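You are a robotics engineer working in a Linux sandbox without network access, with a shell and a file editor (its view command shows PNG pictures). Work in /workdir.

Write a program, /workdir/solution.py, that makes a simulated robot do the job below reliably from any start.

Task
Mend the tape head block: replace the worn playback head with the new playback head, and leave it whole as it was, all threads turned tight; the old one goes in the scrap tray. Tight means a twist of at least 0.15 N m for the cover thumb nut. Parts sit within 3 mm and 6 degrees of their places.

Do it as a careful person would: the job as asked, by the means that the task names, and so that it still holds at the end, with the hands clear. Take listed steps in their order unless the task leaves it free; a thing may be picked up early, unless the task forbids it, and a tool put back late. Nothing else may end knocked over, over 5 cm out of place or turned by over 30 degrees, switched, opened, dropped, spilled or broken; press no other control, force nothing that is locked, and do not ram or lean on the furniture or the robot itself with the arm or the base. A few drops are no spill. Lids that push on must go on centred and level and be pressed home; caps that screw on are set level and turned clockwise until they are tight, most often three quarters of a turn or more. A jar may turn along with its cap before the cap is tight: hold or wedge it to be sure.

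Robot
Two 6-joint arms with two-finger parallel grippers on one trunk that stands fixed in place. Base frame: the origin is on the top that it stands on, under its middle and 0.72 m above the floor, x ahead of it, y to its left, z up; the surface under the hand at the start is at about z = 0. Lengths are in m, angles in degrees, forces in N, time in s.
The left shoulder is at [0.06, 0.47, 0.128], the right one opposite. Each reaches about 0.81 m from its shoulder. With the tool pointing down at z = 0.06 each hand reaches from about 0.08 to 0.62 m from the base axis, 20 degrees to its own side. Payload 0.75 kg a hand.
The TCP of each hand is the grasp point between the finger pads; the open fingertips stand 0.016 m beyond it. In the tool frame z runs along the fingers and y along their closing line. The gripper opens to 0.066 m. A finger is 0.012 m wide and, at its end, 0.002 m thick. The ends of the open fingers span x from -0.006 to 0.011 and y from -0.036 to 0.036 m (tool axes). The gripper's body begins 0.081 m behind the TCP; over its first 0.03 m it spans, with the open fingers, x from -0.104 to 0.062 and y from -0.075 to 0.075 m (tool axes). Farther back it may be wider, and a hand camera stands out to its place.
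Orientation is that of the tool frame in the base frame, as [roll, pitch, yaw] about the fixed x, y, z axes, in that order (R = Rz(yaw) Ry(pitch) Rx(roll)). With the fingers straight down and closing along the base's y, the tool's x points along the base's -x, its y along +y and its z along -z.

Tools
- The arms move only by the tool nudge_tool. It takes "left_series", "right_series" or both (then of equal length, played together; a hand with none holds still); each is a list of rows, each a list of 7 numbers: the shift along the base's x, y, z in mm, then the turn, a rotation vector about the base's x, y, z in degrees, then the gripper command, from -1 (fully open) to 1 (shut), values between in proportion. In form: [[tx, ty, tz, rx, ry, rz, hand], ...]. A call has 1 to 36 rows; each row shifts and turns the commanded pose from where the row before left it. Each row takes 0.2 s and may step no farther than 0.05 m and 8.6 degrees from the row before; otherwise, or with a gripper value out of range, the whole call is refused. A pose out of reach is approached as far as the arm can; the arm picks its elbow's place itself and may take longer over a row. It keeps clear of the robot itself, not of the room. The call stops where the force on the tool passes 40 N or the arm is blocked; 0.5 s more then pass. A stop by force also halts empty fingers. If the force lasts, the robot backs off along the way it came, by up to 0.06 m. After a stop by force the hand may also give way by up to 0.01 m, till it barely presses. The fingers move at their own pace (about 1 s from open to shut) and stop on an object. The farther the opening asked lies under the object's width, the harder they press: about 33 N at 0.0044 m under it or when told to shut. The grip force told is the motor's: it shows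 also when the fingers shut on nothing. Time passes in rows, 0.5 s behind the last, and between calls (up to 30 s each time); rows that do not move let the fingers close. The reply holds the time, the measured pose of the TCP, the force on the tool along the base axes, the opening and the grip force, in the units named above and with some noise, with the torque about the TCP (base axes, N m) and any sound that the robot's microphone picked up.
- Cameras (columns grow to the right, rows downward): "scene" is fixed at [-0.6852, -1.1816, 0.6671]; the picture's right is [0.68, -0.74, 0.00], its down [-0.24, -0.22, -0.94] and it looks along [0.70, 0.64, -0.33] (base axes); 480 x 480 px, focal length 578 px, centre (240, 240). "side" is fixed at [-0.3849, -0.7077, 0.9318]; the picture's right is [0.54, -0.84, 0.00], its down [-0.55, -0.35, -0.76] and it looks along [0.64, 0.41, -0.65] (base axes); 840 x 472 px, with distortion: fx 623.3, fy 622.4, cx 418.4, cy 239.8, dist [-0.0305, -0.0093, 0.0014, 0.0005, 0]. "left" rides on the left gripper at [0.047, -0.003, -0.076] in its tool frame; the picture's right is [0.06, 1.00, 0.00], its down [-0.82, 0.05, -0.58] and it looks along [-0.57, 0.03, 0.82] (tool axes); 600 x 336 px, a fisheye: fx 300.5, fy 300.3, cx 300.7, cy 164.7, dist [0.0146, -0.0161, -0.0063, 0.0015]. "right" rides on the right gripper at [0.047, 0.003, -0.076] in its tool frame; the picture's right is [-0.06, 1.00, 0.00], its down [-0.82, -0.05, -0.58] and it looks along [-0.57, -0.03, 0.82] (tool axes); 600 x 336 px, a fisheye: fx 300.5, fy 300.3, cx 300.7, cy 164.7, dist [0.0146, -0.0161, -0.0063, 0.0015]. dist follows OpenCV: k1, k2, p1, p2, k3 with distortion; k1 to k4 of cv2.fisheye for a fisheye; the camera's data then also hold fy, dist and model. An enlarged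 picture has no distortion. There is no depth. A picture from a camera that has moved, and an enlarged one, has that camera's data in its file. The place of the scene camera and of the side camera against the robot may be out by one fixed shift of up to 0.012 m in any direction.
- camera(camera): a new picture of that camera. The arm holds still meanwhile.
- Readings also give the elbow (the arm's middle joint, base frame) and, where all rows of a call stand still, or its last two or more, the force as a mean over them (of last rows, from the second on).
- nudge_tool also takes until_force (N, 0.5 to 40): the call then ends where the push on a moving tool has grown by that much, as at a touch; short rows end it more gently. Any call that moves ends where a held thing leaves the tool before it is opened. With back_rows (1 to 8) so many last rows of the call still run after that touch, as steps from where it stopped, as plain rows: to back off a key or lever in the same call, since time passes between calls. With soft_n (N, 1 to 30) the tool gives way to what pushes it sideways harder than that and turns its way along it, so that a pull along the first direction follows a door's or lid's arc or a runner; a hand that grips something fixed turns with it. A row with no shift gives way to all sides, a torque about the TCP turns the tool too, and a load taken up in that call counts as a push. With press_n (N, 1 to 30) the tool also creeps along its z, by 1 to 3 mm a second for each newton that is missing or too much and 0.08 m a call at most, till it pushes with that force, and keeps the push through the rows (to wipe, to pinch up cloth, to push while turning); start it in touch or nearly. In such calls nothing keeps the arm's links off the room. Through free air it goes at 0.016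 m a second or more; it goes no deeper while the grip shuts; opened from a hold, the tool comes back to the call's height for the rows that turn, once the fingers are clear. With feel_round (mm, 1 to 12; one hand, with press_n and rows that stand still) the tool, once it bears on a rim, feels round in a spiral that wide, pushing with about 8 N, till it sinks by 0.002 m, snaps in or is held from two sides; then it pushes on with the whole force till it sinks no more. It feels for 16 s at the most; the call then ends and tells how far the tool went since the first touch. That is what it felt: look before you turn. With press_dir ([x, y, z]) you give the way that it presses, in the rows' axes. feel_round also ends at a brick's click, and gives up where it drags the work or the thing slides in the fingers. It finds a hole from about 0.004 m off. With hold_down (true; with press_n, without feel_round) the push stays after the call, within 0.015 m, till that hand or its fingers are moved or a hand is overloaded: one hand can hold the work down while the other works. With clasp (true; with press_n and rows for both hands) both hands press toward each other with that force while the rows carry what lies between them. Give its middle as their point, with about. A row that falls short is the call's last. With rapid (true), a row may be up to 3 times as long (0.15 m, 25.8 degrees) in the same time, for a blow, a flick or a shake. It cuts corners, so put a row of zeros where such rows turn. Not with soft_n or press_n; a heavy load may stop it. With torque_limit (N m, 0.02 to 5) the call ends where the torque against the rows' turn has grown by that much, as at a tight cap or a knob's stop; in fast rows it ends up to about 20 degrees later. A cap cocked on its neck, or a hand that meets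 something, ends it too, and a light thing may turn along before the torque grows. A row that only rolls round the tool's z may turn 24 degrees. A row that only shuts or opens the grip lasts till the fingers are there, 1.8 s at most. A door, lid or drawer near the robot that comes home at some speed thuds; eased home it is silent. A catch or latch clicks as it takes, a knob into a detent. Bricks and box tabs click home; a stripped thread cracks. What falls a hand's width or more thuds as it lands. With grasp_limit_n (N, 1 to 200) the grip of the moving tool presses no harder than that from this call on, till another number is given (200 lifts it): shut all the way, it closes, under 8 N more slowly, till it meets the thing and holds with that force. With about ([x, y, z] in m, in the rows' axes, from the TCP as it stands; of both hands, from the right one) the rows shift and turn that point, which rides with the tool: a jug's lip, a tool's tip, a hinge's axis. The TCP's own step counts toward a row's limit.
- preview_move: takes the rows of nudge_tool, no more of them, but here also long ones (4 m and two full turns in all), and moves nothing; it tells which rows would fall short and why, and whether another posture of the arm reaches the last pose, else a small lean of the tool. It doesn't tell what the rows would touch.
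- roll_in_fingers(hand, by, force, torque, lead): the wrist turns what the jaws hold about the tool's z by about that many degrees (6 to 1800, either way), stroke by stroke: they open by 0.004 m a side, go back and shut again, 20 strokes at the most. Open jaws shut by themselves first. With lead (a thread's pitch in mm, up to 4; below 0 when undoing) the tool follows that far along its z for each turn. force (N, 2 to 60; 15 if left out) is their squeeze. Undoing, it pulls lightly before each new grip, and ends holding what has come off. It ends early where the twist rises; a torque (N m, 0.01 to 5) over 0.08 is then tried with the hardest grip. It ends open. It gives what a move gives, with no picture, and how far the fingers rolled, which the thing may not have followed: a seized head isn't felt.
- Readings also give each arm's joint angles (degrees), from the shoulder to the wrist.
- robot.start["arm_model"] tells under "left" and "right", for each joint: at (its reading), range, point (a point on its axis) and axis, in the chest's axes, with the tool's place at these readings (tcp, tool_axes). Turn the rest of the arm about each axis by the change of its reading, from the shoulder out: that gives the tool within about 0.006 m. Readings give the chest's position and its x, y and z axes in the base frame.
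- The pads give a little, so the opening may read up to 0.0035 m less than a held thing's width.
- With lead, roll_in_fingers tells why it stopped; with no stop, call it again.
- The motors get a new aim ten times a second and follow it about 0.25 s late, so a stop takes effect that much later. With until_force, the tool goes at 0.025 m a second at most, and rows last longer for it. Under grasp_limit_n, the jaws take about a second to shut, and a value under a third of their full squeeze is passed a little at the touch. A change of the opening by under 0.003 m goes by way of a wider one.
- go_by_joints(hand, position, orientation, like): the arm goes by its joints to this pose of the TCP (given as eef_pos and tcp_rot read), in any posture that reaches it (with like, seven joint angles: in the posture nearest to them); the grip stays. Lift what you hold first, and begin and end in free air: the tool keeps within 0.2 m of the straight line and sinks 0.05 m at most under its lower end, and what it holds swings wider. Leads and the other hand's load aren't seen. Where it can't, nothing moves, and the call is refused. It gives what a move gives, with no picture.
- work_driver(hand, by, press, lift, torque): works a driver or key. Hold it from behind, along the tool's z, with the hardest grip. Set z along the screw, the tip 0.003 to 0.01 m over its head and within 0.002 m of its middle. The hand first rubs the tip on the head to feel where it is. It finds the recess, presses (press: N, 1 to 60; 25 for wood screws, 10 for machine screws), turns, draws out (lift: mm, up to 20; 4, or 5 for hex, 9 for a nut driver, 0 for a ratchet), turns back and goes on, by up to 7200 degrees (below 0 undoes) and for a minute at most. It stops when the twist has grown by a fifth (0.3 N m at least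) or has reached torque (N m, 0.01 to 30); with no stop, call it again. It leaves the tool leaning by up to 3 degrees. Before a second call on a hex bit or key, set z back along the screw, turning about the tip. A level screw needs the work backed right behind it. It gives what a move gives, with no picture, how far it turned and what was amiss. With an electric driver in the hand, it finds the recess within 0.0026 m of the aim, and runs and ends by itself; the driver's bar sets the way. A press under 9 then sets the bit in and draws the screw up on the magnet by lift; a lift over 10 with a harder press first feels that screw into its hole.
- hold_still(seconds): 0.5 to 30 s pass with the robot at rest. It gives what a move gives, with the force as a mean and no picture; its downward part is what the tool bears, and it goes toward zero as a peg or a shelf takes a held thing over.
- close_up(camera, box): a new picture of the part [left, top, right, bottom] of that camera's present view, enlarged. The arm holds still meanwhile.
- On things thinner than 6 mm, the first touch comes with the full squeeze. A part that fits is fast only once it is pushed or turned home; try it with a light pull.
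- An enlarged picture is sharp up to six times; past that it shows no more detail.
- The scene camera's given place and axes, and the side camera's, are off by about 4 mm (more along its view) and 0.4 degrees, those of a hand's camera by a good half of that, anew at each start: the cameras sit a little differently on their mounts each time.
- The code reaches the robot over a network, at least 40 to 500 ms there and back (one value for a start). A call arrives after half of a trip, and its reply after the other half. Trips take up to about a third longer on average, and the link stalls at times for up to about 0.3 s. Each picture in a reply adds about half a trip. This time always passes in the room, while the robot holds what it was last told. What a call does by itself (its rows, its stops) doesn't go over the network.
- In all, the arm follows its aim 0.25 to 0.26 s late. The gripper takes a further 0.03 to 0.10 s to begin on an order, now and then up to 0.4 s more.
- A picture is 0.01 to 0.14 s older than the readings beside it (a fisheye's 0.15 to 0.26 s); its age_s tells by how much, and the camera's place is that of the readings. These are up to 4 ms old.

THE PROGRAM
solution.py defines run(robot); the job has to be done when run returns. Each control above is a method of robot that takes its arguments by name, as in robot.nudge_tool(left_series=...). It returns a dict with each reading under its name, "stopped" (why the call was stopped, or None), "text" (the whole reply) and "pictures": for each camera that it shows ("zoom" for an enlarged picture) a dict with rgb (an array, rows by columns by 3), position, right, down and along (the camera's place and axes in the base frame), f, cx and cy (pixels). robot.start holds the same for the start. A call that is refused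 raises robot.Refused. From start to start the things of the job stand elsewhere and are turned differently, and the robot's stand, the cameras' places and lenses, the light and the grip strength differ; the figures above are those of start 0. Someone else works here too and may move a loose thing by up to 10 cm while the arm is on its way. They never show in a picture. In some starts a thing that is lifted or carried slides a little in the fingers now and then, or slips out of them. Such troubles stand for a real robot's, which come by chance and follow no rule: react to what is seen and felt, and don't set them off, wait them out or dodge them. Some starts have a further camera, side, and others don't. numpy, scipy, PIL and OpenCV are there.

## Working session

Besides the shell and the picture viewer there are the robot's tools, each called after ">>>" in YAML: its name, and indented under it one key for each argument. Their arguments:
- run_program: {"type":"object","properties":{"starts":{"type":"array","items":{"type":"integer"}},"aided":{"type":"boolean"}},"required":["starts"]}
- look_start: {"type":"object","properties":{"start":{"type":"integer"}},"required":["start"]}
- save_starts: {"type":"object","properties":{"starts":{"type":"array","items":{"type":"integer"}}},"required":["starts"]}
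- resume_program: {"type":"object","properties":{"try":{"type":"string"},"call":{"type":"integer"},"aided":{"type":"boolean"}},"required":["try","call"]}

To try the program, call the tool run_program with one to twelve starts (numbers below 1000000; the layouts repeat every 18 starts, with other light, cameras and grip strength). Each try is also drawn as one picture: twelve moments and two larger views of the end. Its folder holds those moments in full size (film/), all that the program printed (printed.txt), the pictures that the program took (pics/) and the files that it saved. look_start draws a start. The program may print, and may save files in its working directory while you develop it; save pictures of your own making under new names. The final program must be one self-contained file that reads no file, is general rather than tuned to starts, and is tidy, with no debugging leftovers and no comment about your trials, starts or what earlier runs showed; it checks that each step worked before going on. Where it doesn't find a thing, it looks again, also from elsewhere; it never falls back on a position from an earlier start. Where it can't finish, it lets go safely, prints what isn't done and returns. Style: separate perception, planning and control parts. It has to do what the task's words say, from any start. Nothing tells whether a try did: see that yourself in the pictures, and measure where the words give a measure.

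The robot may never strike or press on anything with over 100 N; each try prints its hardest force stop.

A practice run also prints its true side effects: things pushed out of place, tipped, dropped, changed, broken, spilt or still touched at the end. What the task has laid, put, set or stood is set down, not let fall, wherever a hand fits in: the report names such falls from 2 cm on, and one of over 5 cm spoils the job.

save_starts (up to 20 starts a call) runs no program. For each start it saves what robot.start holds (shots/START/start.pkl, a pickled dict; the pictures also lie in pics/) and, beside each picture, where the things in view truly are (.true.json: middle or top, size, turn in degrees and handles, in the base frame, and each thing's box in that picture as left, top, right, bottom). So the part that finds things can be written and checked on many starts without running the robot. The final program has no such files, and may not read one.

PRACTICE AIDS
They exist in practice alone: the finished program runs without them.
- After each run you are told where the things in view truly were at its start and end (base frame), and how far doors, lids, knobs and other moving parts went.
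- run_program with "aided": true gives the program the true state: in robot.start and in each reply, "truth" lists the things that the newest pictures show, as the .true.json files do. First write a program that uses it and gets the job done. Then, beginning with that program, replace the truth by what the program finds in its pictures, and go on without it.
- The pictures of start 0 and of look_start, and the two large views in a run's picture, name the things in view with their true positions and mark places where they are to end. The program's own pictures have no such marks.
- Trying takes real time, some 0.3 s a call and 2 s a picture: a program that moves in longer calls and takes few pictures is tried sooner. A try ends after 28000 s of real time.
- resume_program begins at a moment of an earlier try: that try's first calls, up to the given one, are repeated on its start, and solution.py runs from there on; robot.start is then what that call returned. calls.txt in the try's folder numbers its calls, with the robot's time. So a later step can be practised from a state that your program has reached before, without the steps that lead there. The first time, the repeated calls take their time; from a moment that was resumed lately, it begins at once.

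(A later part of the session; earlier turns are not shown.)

```bash
cd /workdir; cat dev/new/09_terrain.py dev/new/10_plan.py
```

```text
class Terrain:
    """Maps of the table top: where it is bare, and how high things may stand on it."""
    CELL = 4 * MM
    TALL = 0.27  # the height allowed for a bright thing that is not known
    ORIGIN = np.array([-0.24, -0.8])
    POINTS = plane_grid(ORIGIN[0] + CELL * np.arange(270), ORIGIN[1] + CELL * np.arange(401), 0.0)

    def __init__(self, bench, shoulders):
        self.bench = bench
        self.robot = np.where(self.distance_to((0, 0)) < 0.04, 1.0, 0.0)
        for shoulder in shoulders:
            self.robot[self.distance_to(shoulder) < 0.06] = 0.2
        self.bare, self.explained = np.zeros((2, *self.robot.shape), bool)
        self.ceiling, self.to_wall = np.zeros(self.robot.shape), np.ones(self.robot.shape)

    def distance_to(self, point):
        return np.linalg.norm(self.POINTS[..., :2] - point[:2], axis=2)

    def distances(self, mask):
        """How far each cell lies from the nearest one in the mask."""
        return ndimage.distance_transform_edt(~mask) * self.CELL

    def closed(self, mask, radius):
        """The mask with the gaps filled that a disc of this radius does not fit into."""
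        return self.distances(self.distances(mask) > radius) > radius

    def cells(self, points):
        """The indices of the cells under the points."""
        return tuple(np.clip(np.rint((points[..., k] - self.ORIGIN[k]) / self.CELL), 0, size - 1).astype(np.int32)
                     for k, size in enumerate(self.robot.shape))

    def chart(self, looks):
        """Sorts the cells by their colours into bare table, flat things, dark surroundings and what may be tall."""
        table, low, bright, seen = np.zeros((4, *self.robot.shape), bool)
        for look in looks:
            layers = [look.colour('table'), look.colour('red') + look.colour('wood'),
                      look.light / np.float32(1.4 * look.limb.table_colour[2])]
            values, shown = look.at(np.dstack(layers), self.POINTS)
            seen |= shown
            for mask, value in zip((table, low, bright), np.moveaxis(values, 2, 0)):
                mask |= ndimage.binary_opening(shown & (value > 0.5), np.ones((3, 3)))
        patches, _ = ndimage.label(ndimage.binary_opening(table, np.ones((5, 5))))
        self.bare = patches == 1 + np.bincount(patches.ravel(), minlength=2)[1:].argmax()
        low = ndimage.binary_fill_holes(self.distances(low) < 0.01)
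        tall = self.closed(bright & ~self.bare & ~low | ~seen & (self.POINTS[..., 0] > 0.3), 0.05)
        self.ceiling = np.select([self.bare, low, tall], [0.0, 0.02, self.TALL], 0.08)
        self._find_walls()

    def _find_walls(self):
        """Takes each broad patch that may be tall for a wall."""
        tall = ndimage.binary_fill_holes(self.ceiling >= self.TALL) & ~self.explained
        walls = tall & (self.distances(self.distances(~tall) > 0.035) < 0.055)
        self.to_wall = self.distances(walls) - self.distances(~walls)

    def clearance(self, points):
        """How far the points lie from the walls; below zero inside them."""
        return np.maximum(self.to_wall[self.cells(points)], points[..., 2] - self.TALL)

    def relief(self, things):
        """The heights of some things whose places are known."""
        heights = np.zeros(self.robot.shape)
        for thing in things:
            for *_, corners in thing.shape.solids:
                corners = apply(self.bench.pose(thing), corners)
                outline = cv2.convexHull(np.column_stack(self.cells(corners)[::-1]))
                heights = np.maximum(heights, cv2.fillConvexPoly(0 * heights, outline, corners[:, 2].max()))
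        return heights

    def explain(self, thing):
        """Puts down to a thing that has been found whatever the pictures showed around it."""
        self.explained |= self.distances(self.relief([thing]) > 0) < 0.015 + thing.size[2] / 2
        self._find_walls()

    def occupy(self, point):
        """Notes that something lies here."""
        self.bare &= self.distance_to(point) > 0.03

    def known(self, without=()):
        """The heights of the things of the job."""
        return self.relief([thing for thing in self.bench.standing() if thing not in without])

    def feared(self):
        """The heights of all else, taking it to rise steeply from its rim."""
        depth = self.distances(self.bare | self.explained)
        return np.minimum(self.ceiling, 0.02 + 4 * depth) * (depth > 0)

    def skyline(self):
        """The heights that a moving hand has to stay above."""
        heights = np.maximum.reduce([self.known(), self.feared(), self.TALL * (self.to_wall < 0.015)])
        return np.maximum(ndimage.maximum_filter(heights, 7), 0.02)

    def room(self, without=()):
        """How far each cell lies from anything that is not bare table."""
        return self.distances(~self.bare | (self.robot + self.known(without) > 0))

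    def leads(self, thing, looks):
        """The places, likeliest first, where the pictures show a patch of the thing's size, at best of its colour."""
        points = self.POINTS + UP * thing.size[2] * 0.7
        allowed = (self.distances(self.closed(self.bare, 0.09)) < 0.015) & (self.known([thing]) < 0.02)
        allowed = allowed * (self.distances(self.robot > 0) > 0.055)
        if thing is not self.bench.block:
            allowed = allowed * ramp(self.to_wall, 0.01, 0.05)
        size = np.sqrt(thing.size[0] * thing.size[1]) / self.CELL
        scores = np.zeros(self.robot.shape)
        for look in looks:
            likeness = 0.2 * look.colour(None) * (1 - look.colour('wood')) + 0.8 * look.colour(thing.colour)
            likeness, shown = look.at(cv2.GaussianBlur(likeness, (0, 0), 1.5), points)
            inner, outer = (ndimage.gaussian_filter(likeness * shown, size * share) for share in (0.25, 0.8))
            scores = np.maximum(scores, (inner - 2 * outer) * allowed)
        peaks = (scores == ndimage.maximum_filter(scores, int(size) + 15)) & (scores > 0.02)
        return points[peaks][np.argsort(-scores[peaks])]
# ======================================================================================================================
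# Planning
# ======================================================================================================================

def hand_points(gap):
    """Points on the outside of the hand, in the tool's frame."""
    fingers = np.unique(np.vstack(list(finger_points(gap, FINGER_PIECES[:1], 3))).round(5), axis=0)
    ring = circle(2, sides=20)
    body = ring * np.where(ring[:, :1] < 0, [104, 75], [62, 75])
    rest = [at_height(body * share, -81) for share in (0.4, 0.7, 1)]
    rest += [at_height(body, -111), at_height(ring[::2] * 60, -160), at_height(ring[::2] * 50, -220)]
    return np.vstack([fingers, np.vstack(rest) * MM])


def outline_points(shape):
    return np.vstack([shape.corners, shape.edges[::6, :3]])


def carried(poses, points):
    """The points as each of many poses carries them."""
    poses = np.asarray(poses, np.float32)
    return points.astype(np.float32) @ poses[:, :3, :3].transpose(0, 2, 1) + poses[:, None, :3, 3]


def excess(value, scale):
    """A cost that sets in where the value passes zero."""
    return (np.maximum(value, 0) / scale) ** 2


def within_reach(chain, pose, radius=np.inf):
    """The pose, moved toward the shoulder if the wrist would lie beyond the radius or stretch the arm."""
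    wrist = chain.wrist(pose)
    radius = min(radius, np.sqrt(max(chain.span(15) ** 2 - wrist[2] ** 2, 0.01)))
    return flat(*wrist[:2] * min(0.0, radius / np.linalg.norm(wrist[:2]) - 1)) @ pose


def joint_line(chain, vias):
    """Joint angles in small steps along straight lines through the given ones."""
    track = [vias[0]]
    for start, end in zip(vias, vias[1:]):
        distance, angle = apart(chain.forward(start), chain.forward(end))
        count = int(max(distance / 0.012, angle / 5, np.abs(end - start).max() / 5)) + 1
        track += list(np.linspace(start, end, count + 1)[1:])
    return np.array(track)


def paced(chain, track):
    """Joint angles along a track at the pace of the rows, slower up and down than across."""
    poses = [chain.forward(angles) for angles in track]
    steps = [max(np.linalg.norm((b - a)[:3, 3] / [0.036, 0.036, 0.02]), apart(a, b)[1] / 7.5, 1e-6)
             for a, b in zip(poses, poses[1:])]
    clock = np.cumsum([0] + steps)
    times = np.linspace(0, clock[-1], int(clock[-1]) + 2)[1:]
    return np.column_stack([np.interp(times, clock, joint) for joint in np.transpose(track)])


@dataclass
class Goals:
    """Poses for a part, what each of them costs, and whether they lie on the block."""
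    poses: np.ndarray
    costs: np.ndarray
    on_block: bool = False


@dataclass
class Move:
    """The next carry of a part: by which arm and grip, to which pose, and whether that is a goal or a halt."""
    limb: Limb
    grip: Grip
    pose: np.ndarray
    final: bool


class Planner:
    """Chooses arms, grips, places, viewpoints and routes by their cost in reach and nearness to things."""
    HANDLING = 8.0  # the cost of setting a part down and taking it up again
    CARRYING = 5.0  # the cost of a metre

    def __init__(self, bench, terrain, limbs):
        self.bench, self.terrain, self.limbs = bench, terrain, limbs
        self.failures = []

    def maps(self, without=()):
        return ndimage.maximum_filter(self.terrain.known(without), 3) + self.terrain.robot, self.terrain.feared()

    @staticmethod
    def strain(limb, tools):
        """The cost of the arm's postures for the tool's poses; infinite out of reach."""
        angles = limb.chain.inverse(tools)
        leeway = limb.chain.leeway(angles)
        cost = excess([20, 15, 32, 20, 25, 25] - leeway, 10).sum(-1) + excess(75 - angles[..., 2], 20)
        return np.where(leeway.min(-1) < 7, np.inf, cost + (angles[..., 3] / 60) ** 2 + (angles[..., 5] / 200) ** 2)

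    @staticmethod
    def crowding(limb, points):
        """The cost of bringing the hand's points near the trunk or the shoulder."""
        trunk, shoulder = (np.linalg.norm(points[..., :2] - centre, axis=2).min(1)
                           for centre in (0, limb.chain.shoulder[:2]))
        return excess(0.065 - trunk, 0.012) + excess(0.125 - shoulder, 0.016)

    def walls(self, limb, tools, points, margin):
        """The cost of bringing the hand's points or the forearm near a wall."""
        hand, forearm = (self.terrain.clearance(cloud).min(1) for cloud in (points, limb.chain.forearm(tools)))
        gap = np.minimum(hand, forearm - 0.04) - 2 * margin
        return np.where(gap < -0.02, np.inf, excess(0.035 - gap, 0.015))

    def effort(self, limb, tools, gap, maps, margin=5 * MM):
        """The cost of the tool's poses; infinite where the arm cannot take them or the hand would hit something."""
        costs = self.strain(limb, tools)
        chosen = np.isfinite(costs)
        points = carried(tools[chosen], hand_points(gap))
        cells = self.terrain.cells(points)
        known, feared = ((layer[cells] - points[..., 2]).max(1) for layer in maps)
        costs[chosen] += np.where(known > 0, np.inf, excess(known + margin, margin) + excess(feared + 0.02, 0.025))
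        costs[chosen] += self.crowding(limb, points) + self.walls(limb, tools[chosen], points, margin)
        for side, failed in self.failures:
            if side == limb.side:
                miss = np.sum(((tools - failed)[:, :3] / [0.6, 0.6, 0.6, 0.08]) ** 2, (1, 2))
                costs += 5 * np.exp(-miss)
        return costs

    def handling(self, part, poses, options, on_block):
        """The cost of taking up or setting down the part at each of the poses with each arm and grip."""
        maps = self.maps([part, self.bench.block] if on_block else [part])
        costs = np.full((len(poses), len(options)), np.inf)
        for column, (limb, grip) in enumerate(options):
            tools = poses @ grip.pose
            chosen = (np.abs(tools[:, 2, 1]) < 0.3) & (tools[:, 2, 2] < -0.55)
            if chosen.any() and (not on_block or grip.from_above and grip.cost < 1):
                tools = tools[chosen]
                clear = raised(tools, part.depth + 0.02) if on_block else drawn_back(tools, 0.04)
                costs[chosen, column] = (self.effort(limb, tools, grip.width + 0.014, maps) + self.strain(limb, clear)
                                         + 4 * (1 + tools[:, 2, 2]) + grip.cost / 2)
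        return costs

    def sites(self, part, rests):
        """Poses in which the part can lie on bare table."""
        room = self.terrain.room([part])
        spots = self.terrain.POINTS[::9, ::9][room[::9, ::9] > 0.035]
        reach = np.min([np.linalg.norm((spots - limb.chain.shoulder)[:, :2], axis=1) for limb in self.limbs], 0)
        lies = [flat(0, 0, 0, yaw) @ rest for rest, _ in rests for yaw in range(0, 360, 30)]
        poses = np.array([frame(spot) for spot in spots[reach < 0.58]]).reshape(-1, 1, 4, 4) @ lies
        poses = poses.reshape(-1, 4, 4)
        clearance = room[self.terrain.cells(carried(poses, outline_points(part.shape)[::3]))].min(1)
        fits = clearance > 0.02
        return Goals(poses[fits], excess(0.06 - clearance[fits], 0.015))

    def aside(self, part):
        """Places for a part until it is needed again, off the ground that both arms reach and from the new head."""
        sites = self.sites(part, part.rests[:1])
        spots = sites.poses[:, :3, 3]
        farther = np.max([np.linalg.norm((spots - limb.chain.shoulder)[:, :2], axis=1) for limb in self.limbs], 0)
        costs = sites.costs + np.minimum(excess(0.7 - farther, 0.08), 2.0)
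        if self.bench.new.state == 'loose':
            costs += excess(0.16 - np.linalg.norm(spots - self.bench.pose(self.bench.new)[:3, 3], axis=1), 0.04)
        return Goals(sites.poses, costs)

    def in_tray(self, part):
        tray = self.bench.pose(self.bench.tray)
        offsets = [(x, y, yaw) for x in (-0.02, 0, 0.02) for y in (-0.012, 0, 0.012) for yaw in range(0, 360, 30)]
        poses = [tray @ flat(x, y, 4 * MM, yaw) for x, y, yaw in offsets]
        return Goals(np.array(poses), np.array([np.hypot(x, y) / 0.02 for x, y, _ in offsets]))

    def on_seat(self, part):
        seat = self.bench.pose(self.bench.block) @ part.seat
        poses = [seat @ flat(0, 0, 0, yaw) for yaw in (range(0, 360, 15) if part in self.bench.nuts else [0])]
        return Goals(np.array(poses), np.zeros(len(poses)), on_block=True)

    def next_move(self, part, source, goals, hold=None):
        """The first carry of the cheapest way to a goal, with up to two halts for a new grip or the other arm."""
        options = [(limb, grip) for limb in self.limbs for grip in part.grips] + ([hold] if hold else [])
        if hold:
            take = np.append(np.full(len(options) - 1, np.inf), 0.0)
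        else:
            take = self.handling(part, source[None], options, part.state == 'seated')[0]

        def way(start, ends):
            return self.CARRYING * np.linalg.norm(ends[..., :2, 3] - start[..., :2, 3], axis=-1)

        def best(costs, poses, final):
            row, column = np.unravel_index(costs.argmin(), costs.shape)
            return costs[row, column], Move(*options[column], poses[row], final)

        if not len(goals.poses):
            raise Trouble(f'there is no room for the {part.name}')
        arrive = self.handling(part, goals.poses, options, goals.on_block) + goals.costs[:, None]
        choices = [best(take + arrive + way(source, goals.poses)[:, None], goals.poses, True)]
        for rests, enough in ((part.rests[:1], 2 * self.HANDLING), (part.rests[:5], 4 * self.HANDLING)):
            sites = self.sites(part, rests) if min(cost for cost, _ in choices) > enough else None
            if sites is None or not len(sites.poses):
                continue
            use, halt = self.handling(part, sites.poses, options, False), sites.costs + self.HANDLING
            onward = (use + arrive.min(0)).min(1) + way(goals.poses[arrive.min(1).argmin()], sites.poses)
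            onward = np.minimum(onward, (use + (use + (halt + onward)[:, None]).min(0)).min(1))
            choices.append(best(take + use + (halt + onward + way(source, sites.poses))[:, None], sites.poses, False))
        cost, move = min(choices, key=lambda choice: choice[0])
        if not np.isfinite(cost):
            raise Trouble(f'no arm can take the {part.name} to its place')
        return move

    def turning(self, nut, turn):
        """The arm, and the tool's pose in the nut's frame, from which it best rolls by the turn about the nut."""
        starts = np.array([hand_pose([0, 0, 21 * MM], heading) for heading in range(0, 360, 10)])
        maps, choices = self.maps([self.bench.block]), []
        for limb in self.limbs:
            tools = self.bench.pose(nut) @ starts
            costs = np.mean([self.effort(limb, tools @ flat(0, 0, 0, roll), 0.03, maps) for roll in
                             np.linspace(0, turn, 12)], 0) + self.strain(limb, raised(tools, 0.035))
            choices.append((costs.min(), limb, starts[costs.argmin()]))
        cost, limb, start = min(choices, key=lambda choice: choice[0])
        if not np.isfinite(cost):
            raise Trouble(f'no arm can turn the {nut.name}')
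        return limb, start

    def viewpoint(self, spot, distance, taken, postures):
        """An arm and a pose from which its camera sees the spot, from another side than in the looks taken.

        The postures give, for each arm that may be used, its joint angles and the cost of using it.
        """
        ray, camera = np.array([-0.37, 0, 0.93]), np.array([0.047, 0, -0.076])
        ways = np.array([(heading, lean, share) for heading in range(0, 360, 20) for lean in (-25, -10, 5, 20, 35)
                         for share in (1, 1.25, 1.6)])
        tools = np.array([hand_pose(spot, heading, lean) @ frame(-camera - share * distance * ray)
                          for heading, lean, share in ways])
        costs = ((ways[:, 1] - 5) / 20) ** 2 + 8 * (ways[:, 2] - 1)
        for look in taken:
            costs += 8 * np.exp(-np.sum((tools[:, :3, :3] @ ray - unit(spot - look.camera[:3, 3])) ** 2, 1) / 0.5 ** 2)
        maps, choices = self.maps(), []
        for limb, (angles, toll) in postures.items():
            travel = np.abs(limb.chain.inverse(tools) - angles).max(1) / 120
            total = costs + toll + travel + self.effort(limb, tools, 0.066, maps, margin=0.02)
            choices.append((total.min(), limb, tools[total.argmin()]))
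        cost, limb, tool = min(choices, key=lambda choice: choice[0])
        if not np.isfinite(cost):
            raise OutOfSight(f'no camera can be brought over {np.round(spot, 2)}')
        return limb, tool

    def route(self, limb, start, goal, points):
        """True joint angles, one set a row, that take the points on the tool low but clear over all things."""
        chain, terrain = limb.chain, self.terrain
        heights = terrain.skyline()
        ends = [chain.inverse(start), chain.inverse(goal)]
        choices = []
        for radius in (np.inf, 0.42, 0.28):
            inner = [chain.inverse(within_reach(chain, pose, radius)) for pose in (start, goal)]
            poses = np.array([chain.forward(angles) for angles in joint_line(chain, [ends[0], *inner, ends[1]])])
            cloud = carried(poses, points)
            needed = poses[:, 2, 3] + np.maximum((heights[terrain.cells(cloud)] - cloud[..., 2]).max(1) + 0.015, 0)
            needed = ndimage.maximum_filter1d(needed, 7)
            poses[:, 2, 3] = np.minimum(np.maximum.accumulate(needed), np.maximum.accumulate(needed[::-1])[::-1])
            reached = np.array([within_reach(chain, pose) for pose in poses])
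            over = chain.inverse(reached)
            track = np.vstack([joint_line(chain, [ends[0], over[0]]), over, joint_line(chain, [over[-1], ends[1]])])
            cloud = carried(reached, points)
            brushes = np.any(np.maximum(terrain.robot, heights)[terrain.cells(cloud)] > cloud[..., 2], 1).sum()
            track = paced(chain, track)
            choices.append((len(track) + 5 * brushes + 50 * np.any(chain.leeway(track) < 0), track))
        return min(choices, key=lambda choice: choice[0])[1]
```

```bash
cd /workdir; cat dev/new/11_arm.py dev/new/12_hands.py
```

```text
# ======================================================================================================================
# Control: the arms
# ======================================================================================================================

FINGERTIPS = flat(0, 0, 12 * MM)


def tolerances(across, along):
    """How far a step may miss, in the tool's frame, given the misses allowed across and along the fingers."""
    return np.concatenate([[across, across, along], np.radians([0.7, 0.7, 0.4]) * max(1, across / (0.5 * MM))])


class Link:
    """The robot's controls, with its newest readings and the sounds that it has heard."""

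    def __init__(self, robot):
        self.robot, self.readings, self.sounds = robot, robot.start, ''

    def call(self, control, **arguments):
        try:
            reply = getattr(self.robot, control)(**arguments)
        except self.robot.Refused as refusal:
            raise Trouble(f'{control} was refused: {refusal}')
        if 'left_eef_pos' in reply:
            self.readings = reply
        self.sounds += str(reply.get('heard', ''))
        return reply


class Arm:
    """Moves one arm to true poses, making up for the sag and the friction of its joints."""
    FRICTION = np.array([0.18, 0.45, 0.48, 0.1, 0.22, 0.15])  # degrees by which a turning joint trails its command
    BINDING = np.array([0.0, 1.5, 0.0, 0.0, 0.0, 0.0])  # degrees more for each metre of the hand's lever
    DROOP = np.array([0.0, -2.7, -1.4, 0.0, 0.0, 0.0])  # degrees of sag for each metre of that lever
    STIFFNESS = np.array([45.0, 230.0, 330.0, 10.0, 70.0, 10.0])  # N m for each radian
    SMALLEST_STEP = np.array([0.07, 0.13, 0.13, 0.05, 0.05, 0.12])
    OPEN = 66 * MM
    OUT_OF_REACH = 'a pose was out of reach'

    def __init__(self, link, limb):
        self.link, self.limb, self.chain, self.side = link, limb, limb.chain, limb.side
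        self.aim = self.goal = tool_reading(link.readings, self.side)
        self.opening = self.OPEN
        self.trims = np.zeros((2, 6))  # what each joint has been found to need more, going back and forth

    @property
    def angles(self):
        return self.chain.inverse(tool_reading(self.link.readings, self.side))

    @property
    def pose(self):
        return self.limb.tool(self.angles)

    @property
    def gap(self):
        return self.link.readings[self.side + '_finger_gap']

    @property
    def twisting(self):
        """The torque with which the last joint rolls the tool."""
        return -tool_reading(self.link.readings, self.side)[:3, 2] @ self.link.readings[self.side + '_wrist_torque']

    def height_over(self, pose):
        return self.pose[2, 3] - pose[2, 3]

    def look(self, wide=False):
        if wide:
            picture = self.link.call('camera', camera=self.side)['pictures'][self.side]
        else:
            picture = self.link.call('close_up', camera=self.side, box=[100, 0, 500, 336])['pictures']['zoom']
        return Look(picture, self.limb, self.angles, self.gap)

    def command_for(self, angles, way=0):
        """The command that holds the joints at these angles, or drives them there the given way (-1, 0, 1)."""
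        levers = self.limb.levers(angles)
        lead = self.FRICTION + self.BINDING * np.abs(levers) + (self.trims[1] - self.trims[0]) / 2
        return np.clip(angles + self.DROOP * levers + self.trims.mean(0) + way * lead, *self.chain.limits.T)

    def nudge(self, rows, **options):
        """Plays (shift, turn, opening) rows; gives the reason if they were cut short."""
        rows = [np.hstack([shift / MM, turn, np.clip(1 - 2 * opening / self.OPEN, -1, 1)]).tolist()
                for shift, turn, opening in rows]
        reply = self.link.call('nudge_tool', **{self.side + '_series': rows}, **options)
        reason = reply['stopped'] or 'out of reach' in reply['text'] and self.OUT_OF_REACH
        if reason:
            self.reset_aim()
        return reason

    def reset_aim(self):
        """Commands the pose at which the arm stands, since the command is not known at the start or after a stop."""
        aim, self.aim = self.chain.forward(self.command_for(self.angles)), tool_reading(self.link.readings, self.side)
        with suppress(Trouble):
            self.link.call('go_by_joints', hand=self.side, position=aim[:3, 3].tolist(),
                           orientation=Rotation.from_matrix(aim[:3, :3]).as_euler('xyz', degrees=True).tolist(),
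                           like=self.link.readings[self.side + '_joint angles'])
            self.aim = aim

    def send(self, commands, openings=None, **options):
        """Plays joint commands, each in as few rows as it takes; gives the reason if they were cut short."""
        rows, aim = [], self.aim
        for command, opening in zip(commands, openings or [self.opening] * len(commands)):
            move = untwist(inv(aim) @ self.chain.forward(command))
            only_rolls = np.linalg.norm(move[:3]) < 0.02 * MM and np.linalg.norm(move[3:5]) < 1e-4
            move[:5] *= not only_rolls
            shift, turn = aim[:3, :3] @ move[:3], np.degrees(aim[:3, :3] @ move[3:])
            count = 1 + int(max(np.linalg.norm(shift) / 0.049, np.linalg.norm(turn) / (23.9 if only_rolls else 8.5)))
            rows += [(shift / count, turn / count, opening)] * count
            aim = frame(aim[:3, 3] + shift, rot(turn) @ aim[:3, :3])
        for first in range(0, len(rows), 36):
            reason = self.nudge(rows[first:first + 36], **options)
            if reason:
                return reason
        self.aim = aim
        return None

    def follow(self, track):
        """Goes through true joint angles, one set a row; gives the reason if it was cut short."""
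        commands, previous, way = [], self.angles, np.zeros(6)
        for angles in map(self.limb.readings_for, track):
            way = np.where(np.abs(angles - previous) > 0.02, np.sign(angles - previous), way)
            commands.append(self.command_for(angles, way))
            previous = angles
        return self.send(commands + [commands[-1], self.command_for(previous)])

    def line_to(self, pose, pace):
        """True joint angles along the straight way to a pose, as far as the joints allow."""
        start = self.pose
        distance, angle = apart(start, pose)
        shares = np.linspace(0, 1, int(max(distance / pace, angle / 6)) + 2)
        track = self.chain.inverse(np.array([start @ twist(untwist(inv(start) @ pose) * share) for share in shares]))
        allowed = (self.chain.leeway(track[1:]).min(1) > 0) & (np.abs(np.diff(track, axis=0)).max(1) < 30)
        return track[1:][:np.cumprod(allowed).sum()] if allowed[0] else track[:1]

    def swing(self, track):
        """Goes along a planned track in free air."""
        self.goal, self.trims = self.chain.forward(track[-1]), self.trims / 2
        self._check(self.follow(track), 0.02)

    def slide(self, pose, pace=6 * MM):
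        """Goes straight to a pose nearby."""
        self.goal = pose
        self._check(self.follow(self.line_to(pose, pace)), 0.012)

    def retreat(self, pose):
        """Goes straight toward a pose nearby, as far as it can."""
        self.follow(self.line_to(within_reach(self.chain, pose), 8 * MM))

    def _check(self, reason, tolerance):
        distance, angle = apart(self.pose, self.goal)
        if reason not in (None, self.OUT_OF_REACH) or distance > tolerance or angle > 8:
            raise Trouble(reason or f'the {self.side} arm fell short by {distance:.3f} m and {angle:.0f} degrees')

    def _edge(self, pose, tip, scale, push=0.0):
        """One small step of a tip on the tool, in which the wrist makes up for what the big joints would miss.

        Gives the joint angles aimed at, the way that each joint was driven, and the reason if it was cut short.
        """
        angles = self.angles
        miss = untwist(inv(self.pose @ tip) @ pose @ tip) / scale
        slopes = np.radians(adjoint(inv(tip)) @ self.chain.jacobian(angles)) / scale[:, None]
        active = np.ones(6, bool)
        for joints in (slice(0, 3), slice(0, 6), slice(0, 0)):
            step = np.linalg.lstsq(slopes * active, miss, rcond=None)[0]
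            active[joints] &= np.abs(step[joints]) > self.SMALLEST_STEP[joints]
        way, goal = np.sign(step) * active, angles + step
        driven = self.command_for(goal, way) + np.degrees(push * self.limb.levers(angles) / self.STIFFNESS)
        return goal, way, self.send([driven] * 3 + [self.command_for(goal)] * 2)

    def settle(self, pose, across, along, tip=FINGERTIPS, tries=8):
        """Edges the joints on till the tool rests at a pose, learning how far each of them trails its command."""
        stretch = 1 / np.sin(np.radians(min(self.angles[2], 90))) ** 2
        self.goal, scale = pose, tolerances(across, along * stretch)
        for _ in range(tries):
            miss = untwist(inv(self.pose @ tip) @ pose @ tip) / scale
            if max(np.linalg.norm(miss[:2]), np.abs(miss[2:]).max()) < 1:
                return
            goal, way, reason = self._edge(pose, tip, scale)
            self._check(reason, 0.012)
            short = 0.45 * np.clip(goal - self.angles, -0.5, 0.5)
            self.trims = np.clip(self.trims + short * [way < 0, way > 0], -0.6, 0.6)

    def descend(self, pose, tip, push=0.0):
        """Steps straight down to a pose, or till something bears the tool, pressing that much harder than lightly."""
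        give = np.sum(self.limb.levers(self.angles) ** 2 / self.STIFFNESS)
        step, stalls, way = np.clip(6 * give, 2.5 * MM, 6 * MM), 0, 0
        while stalls < 2 and self.height_over(pose) > -2 * MM:
            height = self.height_over(pose)
            _, way, reason = self._edge(raised(pose, height - step), tip, tolerances(0.4 * MM, 1.5 * MM), push)
            if reason or push and height - self.height_over(pose) < step:
                break
            stalls = stalls + 1 + (height < 2 * MM) if height - self.height_over(pose) < step / 3 else 0
        self.send([self.command_for(self.angles, way / 2)])

    def feel_round(self):
        """Lets the tool feel round for a way down from the rim that it bears on."""
        still = [(np.zeros(3), np.zeros(3), self.opening)] * 3
        if not self.nudge(still, press_n=8, feel_round=3, press_dir=[0, 0, -1]):
            self.reset_aim()

    def set_fingers(self, opening, **options):
        """Opens or shuts the fingers and waits for them."""
        self.opening = opening
        self.nudge([(np.zeros(3), np.zeros(3), opening)], **options)

    def roll(self, turn):
        """Turns the last joint alone, the others staying as they were commanded."""
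        reason = self.send([self.chain.inverse(self.aim) + [0, 0, 0, 0, 0, turn]])
        if reason:
            raise Trouble(reason)

    def strokes(self, turn, count, squeeze):
        """Turns what lies between the fingers by strokes of the last joint, coming back open each time."""
        rolls = np.linspace(0, turn, int(abs(turn) / 23.5) + 2)
        commands = list(self.chain.inverse(self.aim) + np.outer(rolls, np.eye(6)[5]))
        openings = ([0.0] * len(rolls) + [self.opening] * len(rolls)) * count + [self.opening] * 3
        commands = (commands + commands[::-1]) * count + commands[:1] * 3
        self.goal = self.pose
        self._check(self.send(commands, openings, grasp_limit_n=squeeze), 0.012)
class Hands:
    """Both arms: one works, with or without a part in its fingers, while the other waits out of the way."""

    def __init__(self, link, bench, planner):
        self.bench, self.planner = bench, planner
        self.arms = {limb: Arm(link, limb) for limb in planner.limbs}
        self.arm, self.part, self.width = None, None, None

    @staticmethod
    def waiting_pose(arm):
        return hand_pose(arm.chain.shoulder * [1, 0.96, 0] + [0.2, 0, 0.33], 0)

    def withdraw(self):
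        """Draws both arms in, and only then swings them aside, so that they cannot meet."""
        for arm in self.arms.values():
            arm.reset_aim()
        for kept in ([0, 5], []):
            for arm in self.arms.values():
                goal = arm.chain.inverse(self.waiting_pose(arm))
                goal[kept] = arm.angles[kept]
                arm.swing(paced(arm.chain, joint_line(arm.chain, [arm.angles, goal])))

    def use(self, limb):
        if self.arm is not self.arms[limb]:
            self.park()
            self.arm = self.arms[limb]
        return self.arm

    def park(self):
        if self.arm:
            self.go(self.waiting_pose(self.arm))
            self.arm = None

    def go(self, pose):
        """Takes the working hand to a pose through free air."""
        points = hand_points(max(self.arm.gap, self.arm.opening))
        if self.part:
            points = np.vstack([points, apply(self.in_hand, outline_points(self.part.shape))])
        self.arm.swing(self.planner.route(self.arm.limb, self.arm.pose, pose, points))

    def postures(self):
        """For each arm its joint angles and the cost of turning to it."""
        return {limb: (arm.angles, 0 if self.arm in (arm, None) else 4) for limb, arm in self.arms.items()}

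    @property
    def in_hand(self):
        """The held part's pose in the tool's frame."""
        return self.bench.world['held']

    @property
    def held_pose(self):
        return self.arm.pose @ self.in_hand

    @property
    def tip(self):
        """The foot of the held part, as a point on the tool."""
        return frame(self.in_hand[:3, 3])

    def hold(self):
        return (self.arm.limb, Grip(inv(self.in_hand), self.width)) if self.part else None

    def close_on(self, part, grip):
        """Shuts the fingers, which centre the part and set it square between them."""
        shift = untwist(inv(self.arm.pose) @ self.bench.pose(part) @ grip.pose) * [1, 0, 1, 0, 1, 0]
        self.arm.set_fingers(0, grasp_limit_n=30)
        if abs(self.arm.gap - grip.width) > 3.5 * MM:
            gap = self.arm.gap
            self.arm.set_fingers(grip.width + 10 * MM)
            raise Trouble(f'the fingers closed to {gap:.4f} m instead of on the {part.name}')
        pose = twist(shift) @ inv(grip.pose)
        self.bench.world.declare('held', pose, spread((0.8, 0.3, 0.8), (0.5, 1.5, 1.0), inv(pose)))
        self.part, self.width = part, grip.width
        self.bench.mark(part, 'held')

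    def still_holding(self):
        """Tells whether a part is in the fingers, and gives it up as lost if it has left them."""
        if self.part and self.arm.gap < self.width - 5 * MM:
            self.bench.lose(self.part, self.held_pose)
            self.part = None
        return self.part is not None

    def check_hold(self):
        part = self.part
        if not self.still_holding():
            raise Trouble(f'the {part.name} has slipped out of the fingers')

    def lower(self, tool, push=0.0):
        """Lowers the held part toward a pose of the tool till it bears on something; gives its height over that."""
        self.arm.descend(tool, self.tip, push)
        self.check_hold()
        return self.arm.height_over(tool)

    def let_go(self, clearance):
        """Opens the fingers by that much and draws them back."""
        self.arm.set_fingers(self.width + clearance)
        self.part = None
        self.back_off()

    def back_off(self):
        self.arm.retreat(drawn_back(self.arm.pose, 0.035))
```

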